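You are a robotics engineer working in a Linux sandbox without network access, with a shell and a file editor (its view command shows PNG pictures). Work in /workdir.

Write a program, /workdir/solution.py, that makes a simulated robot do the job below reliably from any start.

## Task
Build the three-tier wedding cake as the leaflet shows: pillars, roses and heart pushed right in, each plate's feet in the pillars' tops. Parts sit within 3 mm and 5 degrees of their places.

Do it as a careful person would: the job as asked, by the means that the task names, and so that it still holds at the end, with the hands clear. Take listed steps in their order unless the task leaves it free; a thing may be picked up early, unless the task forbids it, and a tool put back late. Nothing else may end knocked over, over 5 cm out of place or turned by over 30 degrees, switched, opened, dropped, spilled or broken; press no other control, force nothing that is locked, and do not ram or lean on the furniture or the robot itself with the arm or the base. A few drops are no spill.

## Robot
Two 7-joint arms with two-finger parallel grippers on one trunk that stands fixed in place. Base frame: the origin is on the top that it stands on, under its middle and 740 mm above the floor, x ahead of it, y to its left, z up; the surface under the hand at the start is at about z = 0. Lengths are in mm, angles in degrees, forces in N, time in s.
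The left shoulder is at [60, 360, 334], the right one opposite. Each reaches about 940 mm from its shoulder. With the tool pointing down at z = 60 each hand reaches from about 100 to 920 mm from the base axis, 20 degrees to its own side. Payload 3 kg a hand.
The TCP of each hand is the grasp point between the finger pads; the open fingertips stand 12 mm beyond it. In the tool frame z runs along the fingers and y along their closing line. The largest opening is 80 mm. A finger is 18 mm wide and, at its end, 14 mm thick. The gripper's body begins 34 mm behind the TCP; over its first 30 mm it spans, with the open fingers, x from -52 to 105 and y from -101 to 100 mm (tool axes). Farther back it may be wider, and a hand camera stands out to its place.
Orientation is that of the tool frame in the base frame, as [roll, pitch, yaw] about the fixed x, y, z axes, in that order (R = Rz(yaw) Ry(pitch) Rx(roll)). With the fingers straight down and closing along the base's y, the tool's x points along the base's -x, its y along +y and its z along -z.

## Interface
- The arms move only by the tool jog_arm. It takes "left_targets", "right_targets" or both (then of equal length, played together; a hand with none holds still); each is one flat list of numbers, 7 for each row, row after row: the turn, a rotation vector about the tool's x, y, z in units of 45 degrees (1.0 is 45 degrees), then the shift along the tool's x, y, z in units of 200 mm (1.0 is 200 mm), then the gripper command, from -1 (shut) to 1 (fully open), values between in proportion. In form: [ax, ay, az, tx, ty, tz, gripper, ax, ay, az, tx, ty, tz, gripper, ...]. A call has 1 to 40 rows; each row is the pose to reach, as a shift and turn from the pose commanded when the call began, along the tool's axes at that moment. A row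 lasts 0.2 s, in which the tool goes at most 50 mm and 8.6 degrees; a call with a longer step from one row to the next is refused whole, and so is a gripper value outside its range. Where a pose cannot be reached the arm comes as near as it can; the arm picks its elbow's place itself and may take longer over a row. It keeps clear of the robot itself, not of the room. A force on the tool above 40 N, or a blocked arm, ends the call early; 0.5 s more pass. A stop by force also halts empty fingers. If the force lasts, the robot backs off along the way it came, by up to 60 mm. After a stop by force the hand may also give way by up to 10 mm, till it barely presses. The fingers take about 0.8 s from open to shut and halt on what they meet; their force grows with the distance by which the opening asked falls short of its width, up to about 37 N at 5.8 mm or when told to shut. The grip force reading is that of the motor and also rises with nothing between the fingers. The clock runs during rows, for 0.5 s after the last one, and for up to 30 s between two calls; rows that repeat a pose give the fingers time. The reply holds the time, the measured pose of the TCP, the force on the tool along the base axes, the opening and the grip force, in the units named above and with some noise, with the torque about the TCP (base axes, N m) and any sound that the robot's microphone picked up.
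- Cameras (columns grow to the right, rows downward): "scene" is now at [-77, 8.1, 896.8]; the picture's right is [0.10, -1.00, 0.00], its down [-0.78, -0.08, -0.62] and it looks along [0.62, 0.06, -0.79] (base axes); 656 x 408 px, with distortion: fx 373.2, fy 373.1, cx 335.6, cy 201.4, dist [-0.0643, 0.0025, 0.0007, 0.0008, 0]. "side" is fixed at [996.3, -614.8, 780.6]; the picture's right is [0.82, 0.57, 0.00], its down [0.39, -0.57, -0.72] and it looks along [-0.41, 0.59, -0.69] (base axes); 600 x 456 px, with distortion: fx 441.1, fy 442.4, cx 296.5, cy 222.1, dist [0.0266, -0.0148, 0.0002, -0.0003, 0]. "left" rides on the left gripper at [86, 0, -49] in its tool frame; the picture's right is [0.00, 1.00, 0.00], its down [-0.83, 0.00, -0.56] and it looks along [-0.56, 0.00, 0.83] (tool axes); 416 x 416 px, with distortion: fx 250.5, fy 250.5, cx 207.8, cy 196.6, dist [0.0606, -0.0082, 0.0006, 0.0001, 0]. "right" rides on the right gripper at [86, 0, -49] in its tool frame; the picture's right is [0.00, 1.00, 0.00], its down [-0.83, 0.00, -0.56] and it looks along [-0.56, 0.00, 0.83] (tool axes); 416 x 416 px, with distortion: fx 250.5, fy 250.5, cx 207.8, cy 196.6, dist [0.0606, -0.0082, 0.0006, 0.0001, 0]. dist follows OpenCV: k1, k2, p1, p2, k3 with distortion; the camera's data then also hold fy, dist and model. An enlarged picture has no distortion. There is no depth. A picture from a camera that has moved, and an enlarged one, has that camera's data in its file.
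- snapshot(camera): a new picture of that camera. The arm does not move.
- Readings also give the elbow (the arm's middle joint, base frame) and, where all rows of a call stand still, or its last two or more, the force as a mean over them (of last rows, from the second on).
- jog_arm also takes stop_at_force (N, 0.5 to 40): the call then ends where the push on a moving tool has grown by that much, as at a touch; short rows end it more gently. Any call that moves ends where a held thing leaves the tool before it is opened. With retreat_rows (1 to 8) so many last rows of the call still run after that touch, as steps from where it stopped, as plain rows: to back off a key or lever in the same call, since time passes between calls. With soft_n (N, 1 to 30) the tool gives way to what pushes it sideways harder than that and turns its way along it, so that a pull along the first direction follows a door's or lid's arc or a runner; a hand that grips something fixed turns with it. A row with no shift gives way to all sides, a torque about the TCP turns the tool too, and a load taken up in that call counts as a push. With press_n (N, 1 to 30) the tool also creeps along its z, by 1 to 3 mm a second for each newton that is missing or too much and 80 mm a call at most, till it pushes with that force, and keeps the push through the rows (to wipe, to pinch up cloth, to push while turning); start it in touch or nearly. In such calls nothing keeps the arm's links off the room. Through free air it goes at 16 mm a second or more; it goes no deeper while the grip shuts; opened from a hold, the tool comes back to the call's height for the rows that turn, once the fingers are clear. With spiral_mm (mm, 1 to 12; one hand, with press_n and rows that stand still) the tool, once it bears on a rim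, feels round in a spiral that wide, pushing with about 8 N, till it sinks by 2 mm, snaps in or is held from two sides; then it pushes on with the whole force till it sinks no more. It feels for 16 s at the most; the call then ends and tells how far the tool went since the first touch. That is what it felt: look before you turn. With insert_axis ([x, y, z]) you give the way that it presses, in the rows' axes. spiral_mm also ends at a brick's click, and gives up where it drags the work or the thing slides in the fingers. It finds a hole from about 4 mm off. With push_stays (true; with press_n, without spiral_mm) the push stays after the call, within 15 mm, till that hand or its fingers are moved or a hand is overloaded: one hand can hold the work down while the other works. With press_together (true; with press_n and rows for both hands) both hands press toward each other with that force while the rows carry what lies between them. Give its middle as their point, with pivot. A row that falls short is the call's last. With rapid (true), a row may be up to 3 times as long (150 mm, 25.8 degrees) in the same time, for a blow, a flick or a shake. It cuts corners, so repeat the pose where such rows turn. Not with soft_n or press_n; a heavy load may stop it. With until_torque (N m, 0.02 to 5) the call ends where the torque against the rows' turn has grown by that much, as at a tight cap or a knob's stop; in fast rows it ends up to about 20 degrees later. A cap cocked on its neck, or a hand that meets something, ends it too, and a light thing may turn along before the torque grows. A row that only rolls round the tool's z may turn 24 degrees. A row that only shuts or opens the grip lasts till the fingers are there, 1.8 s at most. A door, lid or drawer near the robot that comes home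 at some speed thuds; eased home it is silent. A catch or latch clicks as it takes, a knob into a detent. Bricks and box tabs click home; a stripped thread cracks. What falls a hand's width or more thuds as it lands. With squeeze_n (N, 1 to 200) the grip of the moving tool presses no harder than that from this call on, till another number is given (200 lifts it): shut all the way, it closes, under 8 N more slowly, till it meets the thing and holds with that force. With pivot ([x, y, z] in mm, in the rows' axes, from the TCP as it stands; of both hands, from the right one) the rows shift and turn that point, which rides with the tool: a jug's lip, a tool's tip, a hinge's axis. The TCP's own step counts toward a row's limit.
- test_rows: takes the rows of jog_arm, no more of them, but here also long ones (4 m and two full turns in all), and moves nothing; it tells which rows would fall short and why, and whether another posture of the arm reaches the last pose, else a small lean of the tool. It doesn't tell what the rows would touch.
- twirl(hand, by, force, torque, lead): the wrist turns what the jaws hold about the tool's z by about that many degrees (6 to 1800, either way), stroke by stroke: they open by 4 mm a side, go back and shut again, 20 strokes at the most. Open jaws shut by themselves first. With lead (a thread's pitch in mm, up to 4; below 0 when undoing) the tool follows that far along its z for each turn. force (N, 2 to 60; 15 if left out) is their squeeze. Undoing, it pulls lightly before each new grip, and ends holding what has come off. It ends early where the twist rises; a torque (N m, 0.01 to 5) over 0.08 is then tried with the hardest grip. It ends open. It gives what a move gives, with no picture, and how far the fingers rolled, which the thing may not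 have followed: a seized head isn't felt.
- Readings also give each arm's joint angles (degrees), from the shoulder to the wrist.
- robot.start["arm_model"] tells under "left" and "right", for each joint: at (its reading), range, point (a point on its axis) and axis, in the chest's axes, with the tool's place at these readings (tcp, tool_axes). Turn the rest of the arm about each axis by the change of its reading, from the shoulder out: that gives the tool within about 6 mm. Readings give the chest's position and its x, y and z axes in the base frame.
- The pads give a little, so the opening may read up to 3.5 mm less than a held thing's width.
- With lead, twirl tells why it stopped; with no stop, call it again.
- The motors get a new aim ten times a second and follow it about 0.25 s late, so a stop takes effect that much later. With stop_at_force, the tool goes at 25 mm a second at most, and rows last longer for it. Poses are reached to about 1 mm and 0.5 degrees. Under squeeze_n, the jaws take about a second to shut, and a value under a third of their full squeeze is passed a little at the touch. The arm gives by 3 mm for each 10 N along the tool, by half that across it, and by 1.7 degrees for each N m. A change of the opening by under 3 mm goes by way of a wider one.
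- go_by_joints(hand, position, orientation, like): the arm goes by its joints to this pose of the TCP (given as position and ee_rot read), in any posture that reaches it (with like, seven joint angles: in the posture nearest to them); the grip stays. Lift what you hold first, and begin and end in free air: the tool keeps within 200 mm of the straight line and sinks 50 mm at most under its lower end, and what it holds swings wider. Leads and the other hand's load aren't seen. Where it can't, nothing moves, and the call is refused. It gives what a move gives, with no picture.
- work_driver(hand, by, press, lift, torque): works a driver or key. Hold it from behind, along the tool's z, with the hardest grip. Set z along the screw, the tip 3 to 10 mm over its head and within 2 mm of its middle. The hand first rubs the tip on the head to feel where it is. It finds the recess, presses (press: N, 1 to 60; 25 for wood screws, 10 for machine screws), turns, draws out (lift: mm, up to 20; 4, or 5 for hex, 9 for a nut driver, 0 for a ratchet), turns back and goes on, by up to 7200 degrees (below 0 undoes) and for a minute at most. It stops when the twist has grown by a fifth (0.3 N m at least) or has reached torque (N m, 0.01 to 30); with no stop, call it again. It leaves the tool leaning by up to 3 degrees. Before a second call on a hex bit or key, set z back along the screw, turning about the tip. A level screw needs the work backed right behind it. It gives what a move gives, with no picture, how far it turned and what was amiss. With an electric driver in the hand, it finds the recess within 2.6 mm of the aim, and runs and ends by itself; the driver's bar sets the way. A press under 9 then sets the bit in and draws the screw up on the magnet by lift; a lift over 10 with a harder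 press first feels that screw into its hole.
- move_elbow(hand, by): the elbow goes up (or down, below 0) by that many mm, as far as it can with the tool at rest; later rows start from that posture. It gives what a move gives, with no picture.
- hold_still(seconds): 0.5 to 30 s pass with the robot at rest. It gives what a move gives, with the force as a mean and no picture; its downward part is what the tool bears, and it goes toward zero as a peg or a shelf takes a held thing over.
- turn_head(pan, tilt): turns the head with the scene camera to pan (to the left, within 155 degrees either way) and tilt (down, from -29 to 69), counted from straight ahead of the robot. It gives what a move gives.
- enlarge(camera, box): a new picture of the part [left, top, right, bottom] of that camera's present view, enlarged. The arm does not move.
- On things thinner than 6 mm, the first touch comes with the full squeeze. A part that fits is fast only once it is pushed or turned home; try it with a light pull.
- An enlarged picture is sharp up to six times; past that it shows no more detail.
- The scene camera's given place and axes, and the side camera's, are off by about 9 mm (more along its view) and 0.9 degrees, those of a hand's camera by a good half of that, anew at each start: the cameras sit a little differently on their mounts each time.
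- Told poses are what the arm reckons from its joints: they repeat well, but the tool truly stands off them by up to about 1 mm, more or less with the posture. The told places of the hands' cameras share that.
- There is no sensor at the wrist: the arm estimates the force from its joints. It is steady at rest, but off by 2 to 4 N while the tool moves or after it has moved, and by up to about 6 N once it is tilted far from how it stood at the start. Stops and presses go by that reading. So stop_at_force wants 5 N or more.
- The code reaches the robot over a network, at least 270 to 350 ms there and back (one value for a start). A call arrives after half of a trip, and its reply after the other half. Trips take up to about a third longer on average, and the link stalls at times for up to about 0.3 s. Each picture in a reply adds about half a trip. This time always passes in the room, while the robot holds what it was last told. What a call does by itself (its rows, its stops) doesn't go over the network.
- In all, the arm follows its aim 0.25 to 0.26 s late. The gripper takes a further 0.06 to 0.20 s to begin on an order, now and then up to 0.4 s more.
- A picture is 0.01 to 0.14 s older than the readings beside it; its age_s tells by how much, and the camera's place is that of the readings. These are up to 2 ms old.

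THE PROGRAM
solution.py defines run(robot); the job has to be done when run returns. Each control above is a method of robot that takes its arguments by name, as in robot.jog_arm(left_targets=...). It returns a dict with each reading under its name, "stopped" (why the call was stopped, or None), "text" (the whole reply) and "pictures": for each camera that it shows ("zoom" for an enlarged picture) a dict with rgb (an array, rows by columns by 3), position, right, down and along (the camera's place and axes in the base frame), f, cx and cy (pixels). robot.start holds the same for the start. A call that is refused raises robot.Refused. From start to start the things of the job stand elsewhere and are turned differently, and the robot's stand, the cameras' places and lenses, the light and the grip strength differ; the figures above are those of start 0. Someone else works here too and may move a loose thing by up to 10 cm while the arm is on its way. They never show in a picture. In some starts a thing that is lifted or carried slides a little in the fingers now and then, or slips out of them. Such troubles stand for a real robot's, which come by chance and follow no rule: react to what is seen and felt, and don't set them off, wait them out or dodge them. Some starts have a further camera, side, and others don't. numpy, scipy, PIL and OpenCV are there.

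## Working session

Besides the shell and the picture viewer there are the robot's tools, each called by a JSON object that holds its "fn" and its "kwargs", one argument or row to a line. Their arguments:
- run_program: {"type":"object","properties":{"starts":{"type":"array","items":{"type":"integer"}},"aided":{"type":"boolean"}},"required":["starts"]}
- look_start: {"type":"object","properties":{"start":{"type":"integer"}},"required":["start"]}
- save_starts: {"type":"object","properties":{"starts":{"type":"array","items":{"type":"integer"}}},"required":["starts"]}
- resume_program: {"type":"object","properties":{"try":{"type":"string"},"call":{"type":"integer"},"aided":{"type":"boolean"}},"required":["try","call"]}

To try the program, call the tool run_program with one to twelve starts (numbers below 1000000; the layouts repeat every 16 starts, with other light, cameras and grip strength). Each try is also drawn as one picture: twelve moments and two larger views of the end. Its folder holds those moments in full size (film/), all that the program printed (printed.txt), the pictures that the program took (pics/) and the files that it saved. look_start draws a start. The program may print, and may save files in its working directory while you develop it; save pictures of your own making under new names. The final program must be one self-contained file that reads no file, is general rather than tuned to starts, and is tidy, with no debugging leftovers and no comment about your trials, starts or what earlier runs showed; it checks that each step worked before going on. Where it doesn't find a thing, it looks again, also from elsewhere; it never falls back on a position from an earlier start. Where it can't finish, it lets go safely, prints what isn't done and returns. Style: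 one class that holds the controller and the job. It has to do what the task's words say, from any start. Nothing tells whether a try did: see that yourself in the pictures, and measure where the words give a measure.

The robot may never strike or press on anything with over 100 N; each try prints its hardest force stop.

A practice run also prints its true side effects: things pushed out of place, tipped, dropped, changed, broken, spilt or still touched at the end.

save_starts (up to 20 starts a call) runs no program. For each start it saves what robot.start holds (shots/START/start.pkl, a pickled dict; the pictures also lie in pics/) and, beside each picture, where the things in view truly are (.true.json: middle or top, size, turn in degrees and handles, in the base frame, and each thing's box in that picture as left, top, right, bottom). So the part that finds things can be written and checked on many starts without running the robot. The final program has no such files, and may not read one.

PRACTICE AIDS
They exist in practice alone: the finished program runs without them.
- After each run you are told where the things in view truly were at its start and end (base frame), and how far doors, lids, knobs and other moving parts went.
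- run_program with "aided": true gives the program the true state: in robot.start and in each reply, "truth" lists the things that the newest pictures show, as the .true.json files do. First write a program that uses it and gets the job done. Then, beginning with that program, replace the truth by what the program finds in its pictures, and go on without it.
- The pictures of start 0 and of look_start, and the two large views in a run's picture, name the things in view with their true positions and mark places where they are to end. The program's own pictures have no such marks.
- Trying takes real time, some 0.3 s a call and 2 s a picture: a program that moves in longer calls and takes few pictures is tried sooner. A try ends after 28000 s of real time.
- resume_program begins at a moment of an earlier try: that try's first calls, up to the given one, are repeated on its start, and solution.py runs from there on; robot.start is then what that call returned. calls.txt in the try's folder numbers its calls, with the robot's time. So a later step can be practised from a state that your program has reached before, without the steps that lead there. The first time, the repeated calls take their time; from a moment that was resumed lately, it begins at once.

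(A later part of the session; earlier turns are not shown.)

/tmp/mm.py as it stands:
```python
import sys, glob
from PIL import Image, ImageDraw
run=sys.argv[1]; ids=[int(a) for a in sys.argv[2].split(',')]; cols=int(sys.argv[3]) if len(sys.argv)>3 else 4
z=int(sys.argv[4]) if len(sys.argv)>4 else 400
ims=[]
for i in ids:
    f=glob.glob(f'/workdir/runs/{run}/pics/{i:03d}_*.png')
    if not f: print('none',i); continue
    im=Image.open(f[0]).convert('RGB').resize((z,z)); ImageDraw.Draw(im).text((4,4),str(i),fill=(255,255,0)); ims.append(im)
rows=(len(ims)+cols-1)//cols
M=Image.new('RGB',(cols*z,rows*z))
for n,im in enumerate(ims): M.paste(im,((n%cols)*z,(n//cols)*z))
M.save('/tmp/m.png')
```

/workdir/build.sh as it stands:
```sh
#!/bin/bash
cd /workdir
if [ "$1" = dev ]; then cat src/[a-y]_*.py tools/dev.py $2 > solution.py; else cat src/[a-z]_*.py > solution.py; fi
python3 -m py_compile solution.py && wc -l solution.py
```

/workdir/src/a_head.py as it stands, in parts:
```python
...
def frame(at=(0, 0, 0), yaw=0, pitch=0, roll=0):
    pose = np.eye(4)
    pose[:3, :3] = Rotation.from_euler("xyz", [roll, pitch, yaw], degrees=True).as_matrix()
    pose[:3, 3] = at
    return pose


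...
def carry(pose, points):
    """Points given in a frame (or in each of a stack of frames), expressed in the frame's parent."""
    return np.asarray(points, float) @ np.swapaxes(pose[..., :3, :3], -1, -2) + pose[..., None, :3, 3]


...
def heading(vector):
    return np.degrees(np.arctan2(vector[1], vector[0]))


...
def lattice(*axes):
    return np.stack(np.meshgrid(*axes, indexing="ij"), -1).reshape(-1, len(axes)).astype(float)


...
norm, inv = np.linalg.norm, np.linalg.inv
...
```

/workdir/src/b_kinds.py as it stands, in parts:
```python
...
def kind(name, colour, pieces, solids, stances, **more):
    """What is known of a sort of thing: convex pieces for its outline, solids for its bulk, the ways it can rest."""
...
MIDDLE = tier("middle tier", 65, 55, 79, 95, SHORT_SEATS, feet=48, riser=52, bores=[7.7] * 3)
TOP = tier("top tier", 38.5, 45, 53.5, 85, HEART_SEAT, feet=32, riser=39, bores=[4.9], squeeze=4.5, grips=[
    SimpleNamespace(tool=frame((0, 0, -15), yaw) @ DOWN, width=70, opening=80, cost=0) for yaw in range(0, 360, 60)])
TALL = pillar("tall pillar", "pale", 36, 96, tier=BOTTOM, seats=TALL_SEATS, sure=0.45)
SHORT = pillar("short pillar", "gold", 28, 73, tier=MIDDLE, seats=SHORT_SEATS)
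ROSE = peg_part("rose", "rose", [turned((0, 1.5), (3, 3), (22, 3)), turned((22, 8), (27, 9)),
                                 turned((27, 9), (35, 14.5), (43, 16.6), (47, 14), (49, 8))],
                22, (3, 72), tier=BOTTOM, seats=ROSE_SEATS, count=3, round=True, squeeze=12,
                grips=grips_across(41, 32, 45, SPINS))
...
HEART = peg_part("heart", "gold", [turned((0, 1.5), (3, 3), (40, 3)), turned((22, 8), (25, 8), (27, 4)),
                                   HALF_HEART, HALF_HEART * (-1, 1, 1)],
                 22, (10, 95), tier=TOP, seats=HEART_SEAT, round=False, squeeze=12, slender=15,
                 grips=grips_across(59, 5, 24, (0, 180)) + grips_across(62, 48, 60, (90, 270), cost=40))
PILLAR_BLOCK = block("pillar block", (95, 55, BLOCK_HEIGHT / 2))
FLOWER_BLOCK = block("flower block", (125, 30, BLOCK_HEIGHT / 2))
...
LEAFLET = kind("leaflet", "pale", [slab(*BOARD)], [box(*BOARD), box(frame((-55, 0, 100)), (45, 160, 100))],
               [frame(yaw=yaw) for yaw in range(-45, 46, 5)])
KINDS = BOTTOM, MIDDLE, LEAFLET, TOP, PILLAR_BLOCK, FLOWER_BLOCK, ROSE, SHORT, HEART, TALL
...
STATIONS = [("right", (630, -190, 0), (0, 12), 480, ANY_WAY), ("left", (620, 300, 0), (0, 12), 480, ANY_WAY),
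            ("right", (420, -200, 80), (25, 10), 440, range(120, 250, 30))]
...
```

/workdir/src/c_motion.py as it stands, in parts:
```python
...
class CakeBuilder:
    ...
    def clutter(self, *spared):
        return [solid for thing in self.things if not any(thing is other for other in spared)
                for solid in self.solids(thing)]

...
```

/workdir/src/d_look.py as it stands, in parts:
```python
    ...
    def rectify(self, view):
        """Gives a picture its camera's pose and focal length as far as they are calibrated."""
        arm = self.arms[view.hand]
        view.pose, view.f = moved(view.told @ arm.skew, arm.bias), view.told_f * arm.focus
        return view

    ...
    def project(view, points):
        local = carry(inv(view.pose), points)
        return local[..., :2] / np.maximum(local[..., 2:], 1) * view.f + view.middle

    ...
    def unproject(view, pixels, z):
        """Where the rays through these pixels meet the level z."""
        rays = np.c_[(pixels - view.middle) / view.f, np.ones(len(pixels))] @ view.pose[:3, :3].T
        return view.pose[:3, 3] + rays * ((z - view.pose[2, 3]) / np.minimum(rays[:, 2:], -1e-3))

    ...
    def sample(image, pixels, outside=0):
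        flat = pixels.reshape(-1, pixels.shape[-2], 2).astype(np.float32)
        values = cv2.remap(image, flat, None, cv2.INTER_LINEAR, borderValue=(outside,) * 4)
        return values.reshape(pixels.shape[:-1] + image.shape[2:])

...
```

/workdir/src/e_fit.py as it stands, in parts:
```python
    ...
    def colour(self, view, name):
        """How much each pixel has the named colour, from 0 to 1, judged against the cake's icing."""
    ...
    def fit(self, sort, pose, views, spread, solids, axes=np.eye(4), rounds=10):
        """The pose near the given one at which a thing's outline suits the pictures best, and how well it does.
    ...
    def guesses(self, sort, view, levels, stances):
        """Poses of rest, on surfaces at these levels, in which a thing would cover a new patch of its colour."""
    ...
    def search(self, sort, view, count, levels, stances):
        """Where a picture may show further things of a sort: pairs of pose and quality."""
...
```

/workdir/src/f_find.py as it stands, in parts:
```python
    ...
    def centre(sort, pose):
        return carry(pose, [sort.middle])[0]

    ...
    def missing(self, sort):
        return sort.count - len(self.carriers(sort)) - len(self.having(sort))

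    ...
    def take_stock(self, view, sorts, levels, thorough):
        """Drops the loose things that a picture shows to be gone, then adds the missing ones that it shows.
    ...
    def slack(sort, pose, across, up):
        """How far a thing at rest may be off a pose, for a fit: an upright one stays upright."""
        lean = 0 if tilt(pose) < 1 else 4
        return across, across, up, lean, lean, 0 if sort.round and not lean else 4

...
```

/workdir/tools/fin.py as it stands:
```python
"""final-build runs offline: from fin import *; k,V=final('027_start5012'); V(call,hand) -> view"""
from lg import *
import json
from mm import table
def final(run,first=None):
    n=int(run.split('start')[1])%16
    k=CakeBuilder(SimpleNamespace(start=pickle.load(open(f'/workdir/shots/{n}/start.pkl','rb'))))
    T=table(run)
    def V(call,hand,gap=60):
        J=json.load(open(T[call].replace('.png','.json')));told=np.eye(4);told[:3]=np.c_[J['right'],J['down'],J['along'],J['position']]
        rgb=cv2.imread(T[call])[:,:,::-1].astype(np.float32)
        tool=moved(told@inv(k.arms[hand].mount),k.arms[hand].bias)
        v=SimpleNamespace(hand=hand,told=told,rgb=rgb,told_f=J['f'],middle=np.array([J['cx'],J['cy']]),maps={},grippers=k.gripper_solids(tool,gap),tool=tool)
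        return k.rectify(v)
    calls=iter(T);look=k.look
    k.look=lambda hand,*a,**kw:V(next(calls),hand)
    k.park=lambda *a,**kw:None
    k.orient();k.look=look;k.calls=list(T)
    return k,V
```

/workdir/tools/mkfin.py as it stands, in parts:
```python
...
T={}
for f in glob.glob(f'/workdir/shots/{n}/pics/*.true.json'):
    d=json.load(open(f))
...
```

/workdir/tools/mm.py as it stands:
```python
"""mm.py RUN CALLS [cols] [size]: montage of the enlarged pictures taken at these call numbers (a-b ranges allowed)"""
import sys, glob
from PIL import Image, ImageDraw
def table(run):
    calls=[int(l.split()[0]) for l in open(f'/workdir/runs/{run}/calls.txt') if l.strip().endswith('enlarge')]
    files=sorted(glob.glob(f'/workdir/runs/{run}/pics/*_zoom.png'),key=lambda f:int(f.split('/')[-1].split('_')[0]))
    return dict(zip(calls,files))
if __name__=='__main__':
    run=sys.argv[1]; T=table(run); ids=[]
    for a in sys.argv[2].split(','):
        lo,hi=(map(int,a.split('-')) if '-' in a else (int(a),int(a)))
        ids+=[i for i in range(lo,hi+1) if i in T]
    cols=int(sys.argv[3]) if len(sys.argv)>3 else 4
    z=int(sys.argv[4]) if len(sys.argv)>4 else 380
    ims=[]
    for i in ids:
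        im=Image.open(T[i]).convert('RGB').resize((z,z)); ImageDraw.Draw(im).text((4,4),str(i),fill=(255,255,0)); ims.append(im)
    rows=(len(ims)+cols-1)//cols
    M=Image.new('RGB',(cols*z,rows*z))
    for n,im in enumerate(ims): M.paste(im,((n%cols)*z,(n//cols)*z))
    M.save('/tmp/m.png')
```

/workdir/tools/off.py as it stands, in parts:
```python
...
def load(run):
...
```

View /tmp/m.png

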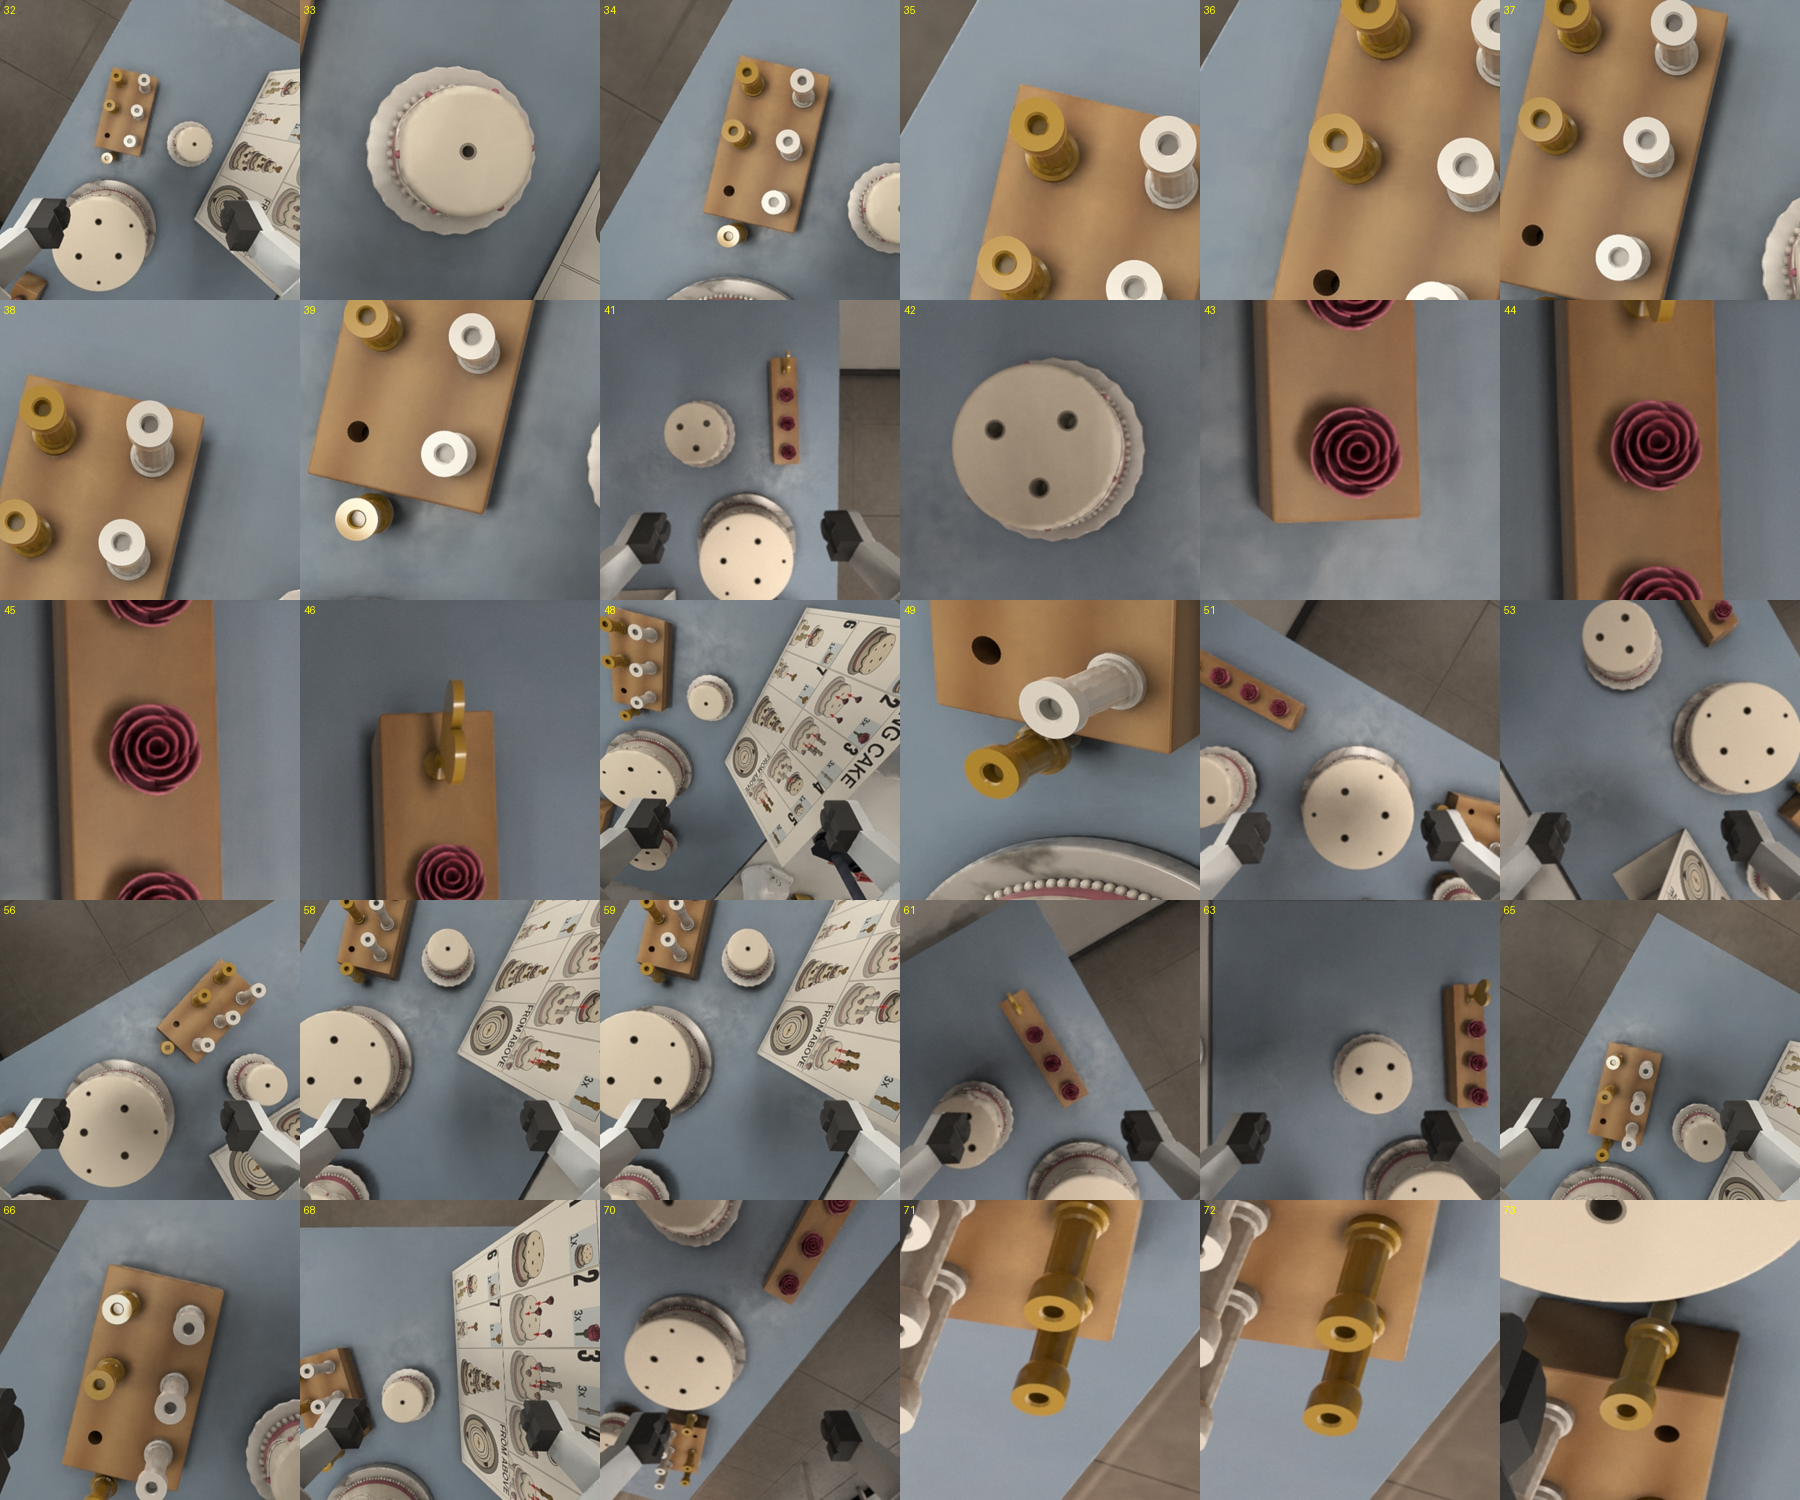

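```bash
cd /workdir && ./build.sh && cat tools/lg.py && cat > /tmp/f1.py <<'E'
from fin import *
k,V=final('048_start300003')
print({h:np.exp(a.icing).round() for h,a in k.arms.items()})
ims=[]
for c,h in (41,'left'),(61,'left'),(63,'left'),(51,'left'),(32,'right'):
    v=V(c,h)
    m=k.colour(v,'wood')
    ims.append(np.vstack([v.rgb,np.dstack([m*255]*3)]))
    hits=k.search(FLOWER_BLOCK,v,1,(0,),FLOWER_BLOCK.stances)
    print(c,[(p[:3,3].round().tolist(),round(heading(p[:3,0])),round(q,2)) for p,q in hits])
    true=frame((703,374,22),92)
    pts=carry(true,lattice([-100,-50,0,50,100],[-22,22],[22]))
    col=np.log(k.sample(v.rgb,k.project(v,pts))+4)-k.arms[h].icing
    print(np.c_[col[:,0]-col[:,1],col[:,2]-col[:,1],col[:,1]].round(2).T)
cv2.imwrite('/tmp/m.png',np.hstack(ims)[:,:,::-1].astype(np.uint8))
E
PYTHONPATH=$PYTHONPATH:tools python3 /tmp/f1.py
```

```text
1803 solution.py
"""dev logs: from lg import *; k,L=opn('015_start6')"""
from off import *
SORT={s.name:s for s in KINDS}
def opn(run):
    d=glob.glob(f'/workdir/runs/{run}*')[0] if '_' not in run else f'/workdir/runs/{run}'
    L=pickle.load(open(d+'/log.pkl','rb'));n=int(d.split('start')[1])%16
    k=CakeBuilder(SimpleNamespace(start=pickle.load(open(f'/workdir/shots/{n}/start.pkl','rb'))))
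    for h in HANDS:vars(k.arms[h]).update(vars(L['arms'][h]))
    for v in L['views']:v.rgb=cv2.imdecode(v.rgb,1).astype(np.float32);v.maps={}
    return k,L
def state(k,v):
    k.things=[]
    for n,p,pl in v.things:k.add(SORT[n],p,pl)
def over(k,v,items=(),label='',z=1.0,flip=False):
    im=cv2.resize(v.rgb.astype(np.uint8)[:,:,::-1],None,fx=z,fy=z,interpolation=cv2.INTER_AREA if z<1 else cv2.INTER_CUBIC)
    for sort,pose in items:
        p,n=k.outline(v,sort,pose,[])
        for x,y in (k.project(v,carry(pose,p))+0.5)*z-0.5 if len(p) else []:im[int(round(y)),int(round(x))]=(0,255,0)
    if flip:im=im[::-1,::-1].copy()
    cv2.putText(im,str(label),(4,14),0,0.45,(0,255,255));return im
def pics(k,L,ids,z=0.75,cols=4,flip=True):mont([over(k,L['views'][i],(),i,z,flip) for i in ids],'/tmp/m.png',cols)
def fits(k,L,ids,z=1.0,cols=4):
    ims=[]
    for i in ids:
        f=L['fits'][i]
        for j,vp in zip(f['views'],f['vp']):
            v=L['views'][j];v.pose=vp;ims.append(over(k,v,[(SORT[f['sort']],f['pose'])],'f%d v%d q%.2f'%(i,j,f['q']),z,True))
    mont(ims,'/tmp/m.png',cols)
{'left': array([178., 160., 138.], dtype=float32), 'right': array([187., 172., 150.], dtype=float32)}
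41 [([700.0, 373.0, 22.0], 92, 0.68), ([699.0, 427.0, 22.0], 92, 0.06), ([696.0, 487.0, 22.0], 92, 0.06), ([702.0, 333.0, 22.0], 92, 0.05), ([717.0, 469.0, 22.0], 136, -0.0), ([729.0, 276.0, 22.0], 150, -0.0)]
[[ 0.22  0.14  0.21  0.16  0.21  0.17  0.22  0.21  0.2   0.23]
 [-0.08 -0.15 -0.17 -0.17 -0.22 -0.18 -0.26 -0.25 -0.28 -0.27]
 [-0.43 -0.25 -0.35 -0.25 -0.38 -0.33 -0.45 -0.42 -0.42 -0.49]]
61 [([703.0, 375.0, 22.0], 92, 0.68), ([700.0, 451.0, 22.0], 91, 0.03), ([674.0, 418.0, 22.0], 107, 0.01), ([704.0, 333.0, 22.0], 92, 0.02), ([701.0, 416.0, 22.0], 92, 0.07), ([705.0, 273.0, 22.0], 142, 0.0)]
[[ 0.19  0.2   0.18  0.19  0.19  0.21  0.19  0.21  0.21  0.23]
 [-0.15 -0.13 -0.15 -0.19 -0.17 -0.18 -0.21 -0.25 -0.26 -0.24]
 [-0.47 -0.52 -0.5  -0.69 -0.5  -0.78 -0.5  -0.66 -0.46 -0.59]]
63 [([699.0, 372.0, 22.0], 92, 0.53), ([698.0, 413.0, 22.0], 92, 0.09), ([695.0, 480.0, 22.0], 93, 0.07), ([702.0, 328.0, 22.0], 92, 0.06), ([735.0, 474.0, 22.0], 71, 0.0), ([738.0, 516.0, 22.0], 52, 0.01), ([751.0, 387.0, 22.0], 49, 0.0)]
[[ 0.71  0.18  0.38  0.18  0.23  0.19  0.24  0.22  0.17  0.23]
 [ 0.32 -0.2   0.06 -0.21 -0.25 -0.22 -0.2  -0.27 -0.58 -0.29]
 [-1.34 -0.44 -0.7  -0.37 -0.54 -0.43 -0.57 -0.51 -0.98 -0.55]]
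51 [([704.0, 375.0, 22.0], 92, 0.29), ([702.0, 430.0, 22.0], 92, 0.13), ([707.0, 306.0, 22.0], 92, 0.03), ([725.0, -127.0, 22.0], 78, 0.0), ([713.0, -178.0, 22.0], 79, 0.01), ([701.0, 511.0, 22.0], 91, 0.11), ([536.0, -192.0, 22.0], 157, 0.0)]
[[ 0.22  0.18  0.24  0.22  0.24  0.23  0.24  0.25  0.21 -0.11]
 [-0.24 -0.24 -0.3  -0.28 -0.3  -0.29 -0.31 -0.34 -0.29  0.14]
 [-0.52 -0.34 -0.52 -0.45 -0.52 -0.53 -0.55 -0.62 -0.47 -3.69]]
32 [([725.0, -187.0, 22.0], 107, 0.32), ([714.0, -155.0, 22.0], 89, 0.04), ([648.0, -166.0, 22.0], 117, 0.02), ([742.0, -247.0, 22.0], 105, 0.21), ([672.0, -204.0, 22.0], 112, 0.17), ([798.0, -265.0, 22.0], 16, -0.01), ([702.0, -287.0, 22.0], 79, 0.0)]
[[ 0.26 -0.08 -0.08 -0.08 -0.08 -0.08 -0.08 -0.08 -0.08 -0.08]
 [-0.34  0.14  0.14  0.14  0.14  0.14  0.14  0.14  0.14  0.14]
 [-0.67 -3.76 -3.76 -3.76 -3.76 -3.76 -3.76 -3.76 -3.76 -3.76]]
```

View /tmp/m.png

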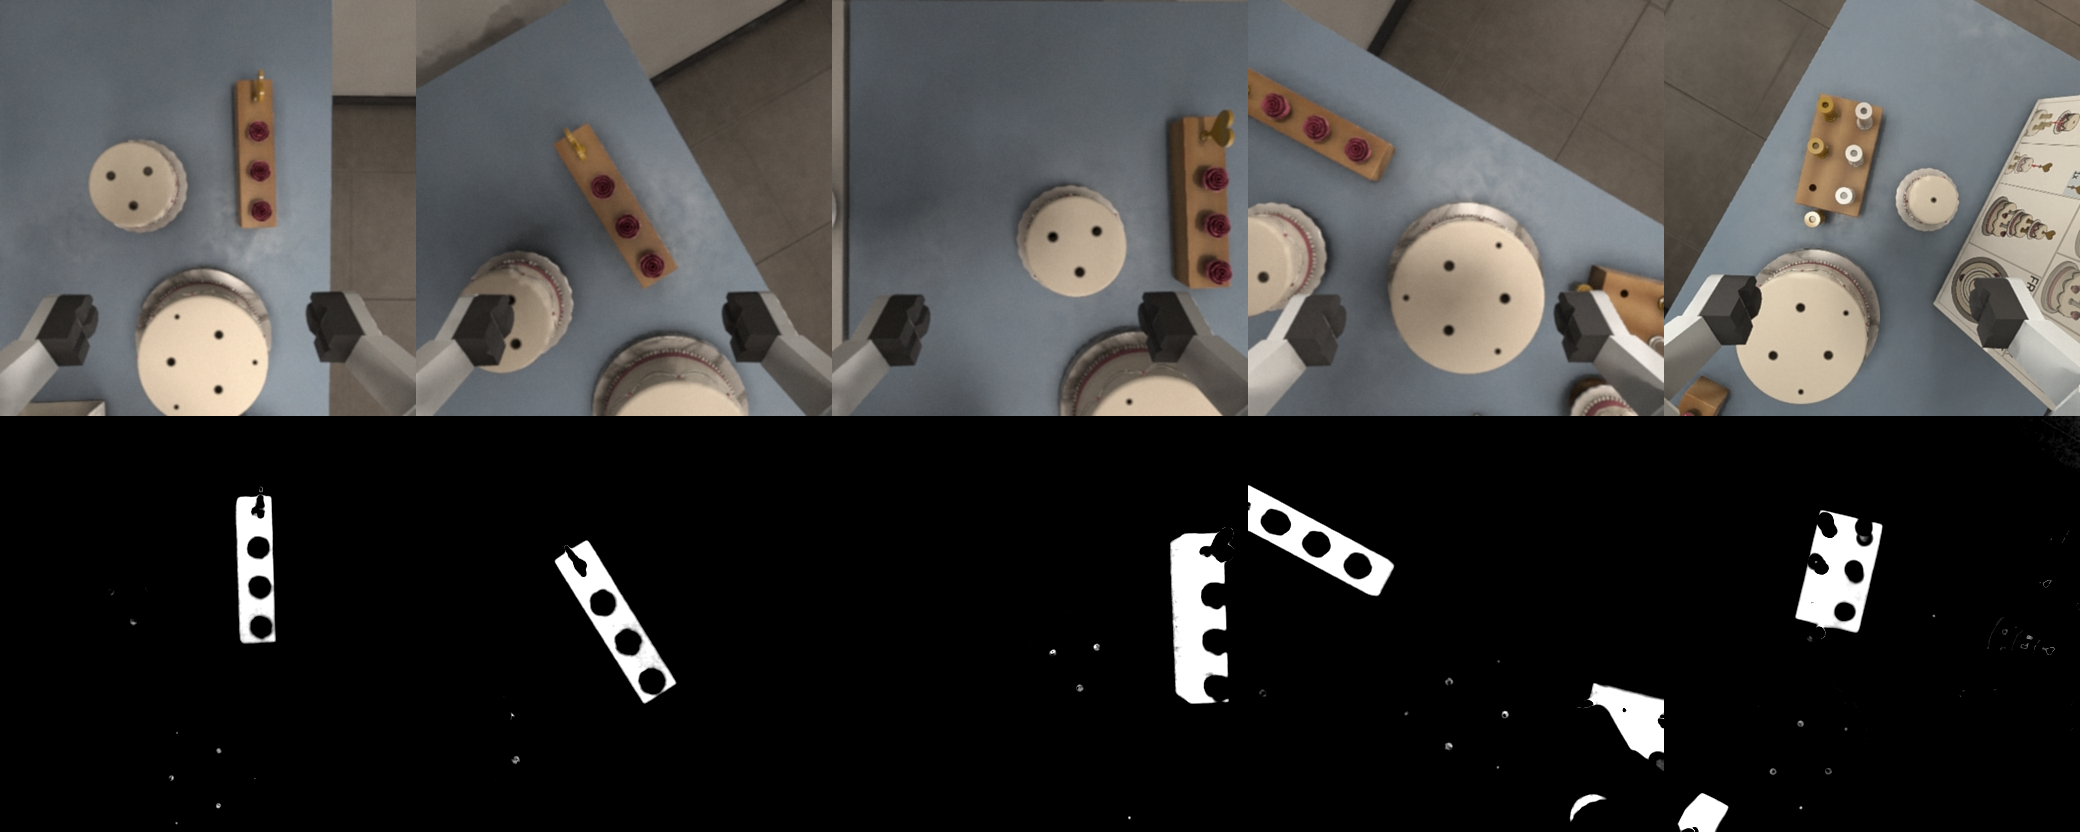

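```bash
cd /workdir && cat > /tmp/f2.py <<'E'
from fin import *
k,V=final('048_start300003')
v=V(32,'right');close=V(34,'right')
print(len(PILLAR_BLOCK.core))
for seed in range(6):
    k.random=np.random.default_rng(seed)
    for s in PILLAR_BLOCK,FLOWER_BLOCK:
        hits=sorted(k.search(s,v,1,(0,),s.stances),key=lambda h:-h[1])
        p,q=hits[0]
        p2,q2=k.fit(s,p,[close],k.slack(s,p,2,0),k.clutter(),rounds=8)
        print(seed,s.name,[(p[:2,3].round().tolist(),round(heading(p[:3,0])),round(q,2)) for p,q in hits[:4]],'close',round(q2,2))
g=k.guesses(PILLAR_BLOCK,v,(0,),PILLAR_BLOCK.stances)
print([(p[:2,3].round().tolist(),round(heading(p[:3,0]))) for p in g[:12]])
import json,glob
for f in glob.glob('shots/3/pics/*scene.true.json'):
    for t in json.load(open(f)):
        if 'block' in t['name']:print(t)
E
PYTHONPATH=$PYTHONPATH:tools python3 /tmp/f2.py
```

```text
60
0 pillar block [([704.0, -198.0], 107, 0.14), ([724.0, -264.0], 107, 0.07), ([715.0, 284.0], 6, 0.0)] close 0.14
0 flower block [([726.0, -187.0], 107, 0.32), ([743.0, -249.0], 105, 0.19), ([672.0, -204.0], 112, 0.17), ([714.0, -146.0], 106, 0.06)] close 0.3
1 pillar block [([704.0, -198.0], 107, 0.14), ([724.0, -264.0], 107, 0.07), ([715.0, 284.0], 6, 0.0)] close 0.14
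1 flower block [([725.0, -187.0], 107, 0.32), ([672.0, -205.0], 112, 0.17), ([736.0, -248.0], 101, 0.06), ([648.0, -166.0], 117, 0.02)] close 0.3
2 pillar block [([704.0, -198.0], 107, 0.14), ([724.0, -264.0], 107, 0.07), ([715.0, 284.0], 6, 0.0)] close 0.14
2 flower block [([725.0, -187.0], 107, 0.32), ([743.0, -247.0], 106, 0.22), ([672.0, -206.0], 112, 0.17), ([649.0, -166.0], 116, 0.02)] close 0.3
3 pillar block [([704.0, -198.0], 107, 0.14), ([724.0, -264.0], 107, 0.07), ([715.0, 284.0], 6, 0.0)] close 0.14
3 flower block [([725.0, -187.0], 107, 0.32), ([743.0, -248.0], 106, 0.21), ([672.0, -205.0], 112, 0.17), ([714.0, -154.0], 91, 0.05)] close 0.3
4 pillar block [([711.0, -225.0], 107, 0.75), ([704.0, -198.0], 107, 0.14), ([715.0, 284.0], 6, 0.0)] close 0.84
4 flower block [([725.0, -187.0], 107, 0.32), ([743.0, -246.0], 106, 0.2), ([672.0, -204.0], 112, 0.17), ([715.0, -155.0], 88, 0.04)] close 0.3
5 pillar block [([704.0, -198.0], 107, 0.14), ([724.0, -264.0], 107, 0.07), ([715.0, 284.0], 6, 0.0)] close 0.14
5 flower block [([725.0, -187.0], 107, 0.32), ([672.0, -204.0], 112, 0.17), ([741.0, -245.0], 105, 0.17), ([665.0, -161.0], 109, 0.02)] close 0.3
[([701.0, -183.0], 114), ([702.0, -182.0], 108), ([675.0, -178.0], 120), ([684.0, -193.0], 120), ([695.0, -166.0], 102), ([694.0, -167.0], 108), ([724.0, -212.0], 96), ([693.0, -191.0], 150), ([699.0, -184.0], 120), ([699.0, -205.0], 96), ([685.0, -192.0], 114), ([704.0, -182.0], 102)]Traceback (most recent call last):
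  File "/tmp/f2.py", line 17, in <module>
    if 'block' in t['name']:print(t)
                  ~^^^^^^^^
TypeError: string indices must be integers, not 'str'
```

```bash
cd /workdir && ls runs | tr '\n' ' '; echo; cat runs/048_start300003/pics/$(ls runs/048_start300003/pics | grep json | sed -n 20p); echo; head -c 1500 shots/3/pics/*scene.true.json; cat /tmp/s1.py; nproc; free -g | head -2
```

```text
002_start0 003_start6 004_start6 005_start6 006_start6 007_start6 008_start6 009_start6 010_start6 011_start0 011_start14 011_start8 012_start0 012_start14 012_start20 012_start31 012_start8 013_start14 014_start0 014_start20 014_start24 014_start26 015_start6 016_start0 016_start1 017_start0 018_start0 019_start1 019_start14 019_start3 019_start8 020_start8 021_start104 021_start110 021_start111 021_start114 021_start117 021_start122 022_start110 023_start212 023_start215 023_start217 023_start219 023_start220 023_start221 024_start212 025_start219 026_start304 026_start309 026_start314 026_start316 026_start318 026_start319 027_start1008 027_start2001 027_start3010 027_start4003 027_start5012 027_start6005 028_start1008 028_start409 028_start5012 029_start409 030_start513 030_start518 030_start521 030_start523 030_start525 031_start523 032_start525 033_start7004 033_start7008 033_start7010 033_start7012 033_start7015 033_start7022 034_start8001 034_start8003 034_start8005 034_start8008 034_start8010 034_start8015 039_start9009 039_start9031 039_start9038 039_start9057 039_start9060 039_start9065 040_start9031 041_start9031 042_start31209 042_start44406 042_start52811 042_start60813 042_start73604 042_start86408 043_start112000 043_start128001 043_start144002 043_start160003 043_start176014 044_start144002 045_start5012 046_start5012 047_start200000 047_start200002 047_start200004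 047_start200008 047_start200010 047_start200014 048_start300001 048_start300003 048_start300005 048_start300006 048_start300009 049_start300003 050_start300003 
{"position": [634.0, -189.5, 480.9], "right": [-0.8704, -0.4921, 0.0153], "down": [-0.4922, 0.8705, -0.0013], "along": [-0.0127, -0.0086, -0.9999], "f": 1220.2, "cx": 453.3, "cy": 438.2, "age_s": 0.032}
{"time_s": 0.0, "things": [{"name": "middle cake tier", "centre": [506.0, 318.0, 62.0], "size": [158.0, 158.0, 66.0], "yaw": 68.0, "tilt": 0, "foot_top_z": [29.0, 95.0], "box": [233, 194, 282, 242]}, {"name": "top cake tier", "centre": [545.0, -232.0, 57.0], "size": [106.0, 106.0, 56.0], "yaw": 62.0, "tilt": 0, "foot_top_z": [29.0, 85.0], "box": [413, 205, 447, 237]}, {"name": "heart topper", "centre": [699.0, 470.0, 60.0], "size": [48.0, 16.0, 75.0], "yaw": 92.0, "tilt": 0, "foot_top_z": [22.0, 97.0], "box": [219, 162, 233, 174]}, {"name": "tall white pillar", "centre": [701.0, -292.0, 56.0], "size": [26.0, 26.0, 96.0], "yaw": 107.0, "tilt": 0, "foot_top_z": [8.0, 104.0], "box": [440, 171, 452, 188]}, {"name": "short gold pillar", "centre": [758.0, -275.0, 53.0], "size": [26.0, 26.0, 73.0], "yaw": 107.0, "tilt": 0, "foot_top_z": [16.0, 89.0], "box": [433, 161, 444, 176]}, {"name": "sugar rose", "centre": [707.0, 278.0, 47.0], "size": [32.0, 32.0, 49.0], "yaw": 92.0, "tilt": 0, "foot_top_z": [22.0, 71.0], "box": [276, 166, 285, 175]}, {"name": "tall white pillar", "centre": [683.0, -232.0, 56.0], "size": [26.0, 26.0, 96.0], "yaw": 107.0, "tilt": 0, "foot_top_z": [8.0, 104.0], "box": [423, 174, 434, 191]}, {"name": "short gold pillar", "centre": [740.0, -214.0, 53.0], "size": [26.0, 26.0, 73.0], "yaw": 107.0, "tilt": 0, "foot_top_z": [16.0, 89.0], "box": [417, 164, 427, 178]}, {"name": "sugar rose", "centre": [704.0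, 342.0, 47.0], "size": [32.0, 32.0, 49.0], "yaw": 92.0, "tiltfrom fin import *
k,V=final('048_start300005')
for c in (217,240):
    v=V(c,'right');pose=frame((566,319,104))
    facing, heights = heading(v.pose[:3, 3] - pose[:3, 3]), np.arange(-68, -25, 0.25)
    for turn in -20,0,20:
        spots = carry(frame(pose[:3, 3], facing + turn), lattice([60], range(-6, 7, 2), heights))
        raw=k.sample(v.rgb, k.project(v, spots));colours = np.log(raw + 4)
        red = (colours[:, 0] - colours[:, 1]).reshape(-1, len(heights)).mean(0)
        band = np.convolve(red - np.median(red), np.full(45, 1 / 45), "same")
        print(c,turn,RIBBON - heights[band.argmax()],band.max().round(2))
    print(np.c_[heights,raw.reshape(-1,len(heights),3).mean(0),red][::12].round(2).tolist())
2
               total        used        free      shared  buff/cache   available
Mem:               3           0           3           0           0           3
```

```bash
cd /workdir && cat > tools/rescan.py <<'E'
"""rescan.py SEEDS RUN...: replays the first stations of final-build runs and compares with the layout's truth"""
from fin import *
import sys,time,os
NAMES={'middle cake tier':MIDDLE,'top cake tier':TOP,'heart topper':HEART,'tall white pillar':TALL,'short gold pillar':SHORT,'sugar rose':ROSE}
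def truth(n):
    T={}
    for f in glob.glob(f'/workdir/shots/{n}/pics/*.true.json'):
        for t in json.load(open(f))['things']:
            nm=t['name'];s=NAMES.get(nm) or (PILLAR_BLOCK if 'pillar block' in nm else FLOWER_BLOCK if 'flower block' in nm else LEAFLET if 'leaflet' in nm else None)
            if s:T[nm,tuple(t['centre'])]=(s,np.array(t['centre']))
    return list(T.values())
def load_run(run):
    f=f'/tmp/cal_{run}.pkl'
    T=table(run);J={c:json.load(open(p.replace('.png','.json'))) for c,p in T.items() if c<110}
    k,V=final(run)
    st=[]
    for hand,point,*_ in STATIONS[:3]:
        for c,j in J.items():
            P,a=np.array(j['position']),np.array(j['along'])
            if c>20 and j['f']<270 and norm(np.cross(point-P,a))<15 and 420<norm(point-P)<500:
                st.append((hand,c,[d for d,i in J.items() if d>c and norm(P-i['position'])<1 and i['f']>270]));break
    return k,V,st
def replay(k,V,st,seed):
    k.random=np.random.default_rng(seed);k.things=k.things[:1]
    for number,(hand,c,close) in enumerate(st):
        view=V(c,hand,80)
        def photo(h,point,size):
            depth=carry(inv(view.pose),[point])[0,2];side=np.clip(size*view.told_f/depth,416/6,416)
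            mid=k.project(view,[point])[0];corner=np.clip(mid-side/2,0,416-side)
            for d in close:
                v=V(d,hand,80);w=v.rgb.shape[0]
                if abs(np.log(w/v.told_f/(side/view.told_f)))<0.2 and norm(k.project(v,k.unproject(view,np.array([corner+side/2]),point[2]))[0]-w/2)<0.12*w:return v
            z=416/side
            M=np.array([[z,0,-corner[0]*z],[0,z,-corner[1]*z]])
            return k.rectify(SimpleNamespace(hand=hand,told=view.told,rgb=cv2.warpAffine(view.rgb,M,(416,416),flags=cv2.INTER_LINEAR),told_f=view.told_f*z,middle=(view.middle-corner)*z,maps={},grippers=view.grippers))
        k.photo=photo
        k.take_stock(view,KINDS,(0,),False)
if __name__=='__main__':
    seeds=range(int(sys.argv[1]))
    for run in sys.argv[2:]:
        k,V,st=load_run(run);T=truth(int(run.split('start')[1])%16);out=[]
        t0=time.time()
        for seed in seeds:
            replay(k,V,st,seed);wrong=[]
            for th in k.things[1:]:
                c=k.centre(th.kind,th.pose)
                d=min([norm((c-p)[:2]) for s,p in T if s is th.kind] or [999])
                if d>(60 if th.kind is LEAFLET else 14):wrong.append('WRONG %s %s d%.0f'%(th.kind.name,c.round().astype(int).tolist(),d))
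            out.append(wrong+['%s-%d'%(s.name,k.missing(s)) for s in KINDS if k.missing(s)])
        print(run,len(st),'%.0fs'%(time.time()-t0),out,flush=True)
E
cd runs && R=$(ls -d 027_* 033_* 034_* 042_* 043_* 047_* 048_*) && cd .. && echo $R > /tmp/finals.txt && echo $R | wc -w && export OMP_NUM_THREADS=1 OPENBLAS_NUM_THREADS=1 && time (echo $R | tr ' ' '\n' | PYTHONPATH=$PYTHONPATH:tools xargs -P2 -n7 python3 tools/rescan.py 1 2>&1 | tee /tmp/rescan_v4.txt)
```

```text
40
033_start7008 2 5s [['WRONG pillar block [751, -225, 21] d18', 'WRONG flower block [701, 368, 21] d999']]
027_start1008 3 5s [['WRONG pillar block [752, -224, 21] d17', 'WRONG flower block [700, 366, 21] d999']]
027_start2001 3 5s [['WRONG pillar block [720, -222, 21] d999', 'WRONG flower block [779, 342, 21] d23']]
033_start7010 3 7s [['WRONG flower block [762, 353, 21] d999', 'WRONG pillar block [709, -219, 21] d17']]
033_start7012 2 5s [['WRONG pillar block [761, -174, 21] d999', 'WRONG flower block [717, 422, 21] d999']]
027_start3010 3 6s [['WRONG pillar block [710, -222, 21] d19', 'WRONG flower block [763, 352, 21] d999']]
033_start7015 2 5s [['WRONG pillar block [750, -287, 21] d999', 'WRONG flower block [758, 333, 21] d24']]
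027_start4003 3 6s [['WRONG pillar block [718, -240, 21] d18', 'WRONG flower block [704, 351, 21] d999', 'WRONG short pillar [702, -98, 12] d18']]
033_start7022 3 6s [['WRONG pillar block [740, -225, 21] d17', 'WRONG flower block [727, 312, 21] d999', 'tall pillar-1']]
027_start5012 2 5s [['WRONG pillar block [760, -173, 21] d999', 'WRONG flower block [718, 422, 21] d999', 'leaflet-1']]
027_start6005 2 4s [['WRONG leaflet [358, -150, 129] d999', 'WRONG pillar block [747, -234, 21] d999', 'WRONG flower block [722, 339, 21] d22']]
034_start8001 3 6s [['WRONG pillar block [721, -221, 21] d999', 'WRONG flower block [789, 337, 21] d30', 'WRONG heart [785, 473, 53] d21', 'middle tier-1']]
033_start7004 2 4s [['WRONG pillar block [723, -291, 21] d999', 'WRONG flower block [763, 264, 21] d23']]
034_start8003 3 6s [['WRONG pillar block [717, -240, 21] d18', 'WRONG flower block [703, 350, 21] d999', 'WRONG short pillar [702, -98, 12] d18']]
034_start8005 3 7s [['WRONG flower block [723, 337, 21] d24', 'WRONG leaflet [360, -152, 129] d999', 'WRONG pillar block [748, -234, 21] d999']]
042_start60813 3 7s [['WRONG flower block [732, 282, 21] d23', 'pillar block-1']]
034_start8008 3 6s [['WRONG pillar block [711, -177, 21] d19', 'WRONG flower block [726, 374, 21] d999']]
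042_start73604 2 5s [['WRONG pillar block [761, -172, 21] d999', 'WRONG flower block [717, 423, 21] d999', 'WRONG heart [706, 556, 53] d15']]
034_start8010 3 6s [['WRONG pillar block [756, -248, 21] d18', 'WRONG flower block [735, 302, 21] d999', 'leaflet-1']]
042_start86408 3 6s [['WRONG pillar block [711, -177, 21] d19', 'WRONG flower block [727, 376, 21] d999']]
034_start8015 3 6s [['WRONG pillar block [724, -253, 21] d999', 'WRONG flower block [800, 289, 21] d24', 'WRONG short pillar [752, -150, 12] d30']]
043_start112000 3 6s [['WRONG pillar block [750, -224, 21] d17', 'WRONG flower block [698, 368, 21] d999']]
043_start128001 2 5s [['WRONG pillar block [720, -220, 21] d999', 'WRONG flower block [779, 343, 21] d22']]
042_start31209 3 6s [['WRONG pillar block [696, -203, 21] d18', 'WRONG flower block [737, 403, 21] d999']]
042_start44406 3 6s [['WRONG pillar block [712, -260, 21] d999', 'WRONG flower block [757, 352, 21] d999']]
043_start144002 3 7s [['WRONG pillar block [710, -221, 21] d18', 'WRONG flower block [764, 354, 21] d999']]
042_start52811 3 6s [['WRONG pillar block [694, -279, 21] d18', 'WRONG flower block [741, 325, 21] d999', 'WRONG leaflet [339, -213, 129] d999']]
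043_start160003 3 6s [['WRONG pillar block [717, -239, 21] d17', 'WRONG flower block [702, 351, 21] d999', 'WRONG short pillar [701, -96, 12] d19']]
043_start176014 3 6s [['WRONG pillar block [740, -225, 21] d18', 'WRONG flower block [726, 311, 21] d999', 'tall pillar-1']]
048_start300001 3 6s [['WRONG pillar block [720, -221, 21] d999', 'WRONG flower block [779, 342, 21] d23']]
047_start200000 2 5s [['WRONG pillar block [751, -224, 21] d17', 'WRONG flower block [700, 367, 21] d999']]
048_start300003 3 6s [['WRONG pillar block [718, -241, 21] d19', 'WRONG flower block [702, 350, 21] d999', 'WRONG short pillar [702, -97, 12] d19', 'leaflet-1']]
047_start200002 3 6s [['WRONG pillar block [710, -221, 21] d19', 'WRONG flower block [764, 353, 21] d999']]
048_start300005 3 7s [['WRONG flower block [723, 337, 21] d24', 'WRONG leaflet [359, -152, 129] d999', 'WRONG pillar block [748, -236, 21] d999']]
047_start200004 2 5s [['WRONG pillar block [762, -172, 21] d999', 'WRONG flower block [718, 422, 21] d999']]
048_start300006 3 6s [['WRONG pillar block [713, -259, 21] d999', 'WRONG flower block [758, 354, 21] d999']]
047_start200008 2 4s [['WRONG pillar block [711, -176, 21] d18', 'WRONG flower block [725, 376, 21] d999']]
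048_start300009 3 7s [['WRONG flower block [738, 401, 21] d999', 'WRONG pillar block [696, -204, 21] d20']]
047_start200010 3 6s [['WRONG pillar block [757, -248, 21] d18', 'WRONG flower block [734, 302, 21] d999', 'leaflet-1']]
047_start200014 3 6s [['WRONG pillar block [740, -225, 21] d18', 'WRONG flower block [728, 312, 21] d999', 'tall pillar-1']]
real	2m12.248s
user	4m4.504s
sys	0m4.786s
```

```bash
cd /workdir && cat > /tmp/t.py <<'E'
from fin import *
for s in KINDS:print(s.name,s.middle.round(1),round(s.width),round(s.length))
for n in 3,5,12:
  names={}
  for f in glob.glob(f'shots/{n}/pics/*.true.json'):
    for t in json.load(open(f))['things']:names[t['name']]=t['centre']
  print(names)
E
PYTHONPATH=$PYTHONPATH:tools python3 /tmp/t.py
```

```text
bottom tier [ -1.6  -0.2 -61. ] 244 244
middle tier [  0.6  -0.  -43. ] 158 158
leaflet [ 31.9  -5.9 128.6] 267 420
top tier [ -0.5  -0.1 -38.2] 107 107
pillar block [-17.8  -1.5  -0.7] 110 190
flower block [-23.5  -0.8  -0.7] 60 250
rose [ 1.5  1.3 33.6] 33 49
short pillar [ 1.1 -0.4 40.2] 26 73
heart [-0.4 -0.5 53.3] 48 75
tall pillar [ 1.2 -0.2 52. ] 26 96
{'middle cake tier': [506.0, 318.0, 62.0], 'top cake tier': [545.0, -232.0, 57.0], 'heart topper': [699.0, 470.0, 60.0], 'tall white pillar': [665.0, -171.0, 56.0], 'short gold pillar': [692.0, -113.0, 37.0], 'sugar rose': [702.0, 406.0, 47.0], 'narrow wooden riser': [545.0, -232.0, 18.0], 'pillar block': [711.0, -223.0, 22.0], 'wedding cake leaflet': [347.0, -290.0, 133.0], 'bottom cake tier': [615.0, 50.0, 44.0]}
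{'middle cake tier': [566.0, 319.0, 62.0], 'top cake tier': [588.0, -172.0, 57.0], 'heart topper': [705.0, 456.0, 60.0], 'tall white pillar': [709.0, -156.0, 56.0], 'short gold pillar': [769.0, -151.0, 53.0], 'sugar rose': [715.0, 392.0, 47.0], 'bottom cake tier': [615.0, 50.0, 44.0], 'wide wooden riser': [566.0, 319.0, 18.0], 'flower block': [719.0, 361.0, 22.0], 'narrow wooden riser': [588.0, -172.0, 18.0]}
{'middle cake tier': [521.0, 244.0, 62.0], 'top cake tier': [577.0, -229.0, 57.0], 'heart topper': [736.0, 381.0, 60.0], 'tall white pillar': [697.0, -209.0, 56.0], 'short gold pillar': [757.0, -212.0, 53.0], 'sugar rose': [750.0, 318.0, 47.0], 'wedding cake leaflet': [345.0, -254.0, 133.0], 'bottom cake tier': [615.0, 0.0, 44.0], 'flower block': [757.0, 287.0, 22.0], 'wide wooden riser': [521.0, 244.0, 18.0]}
```

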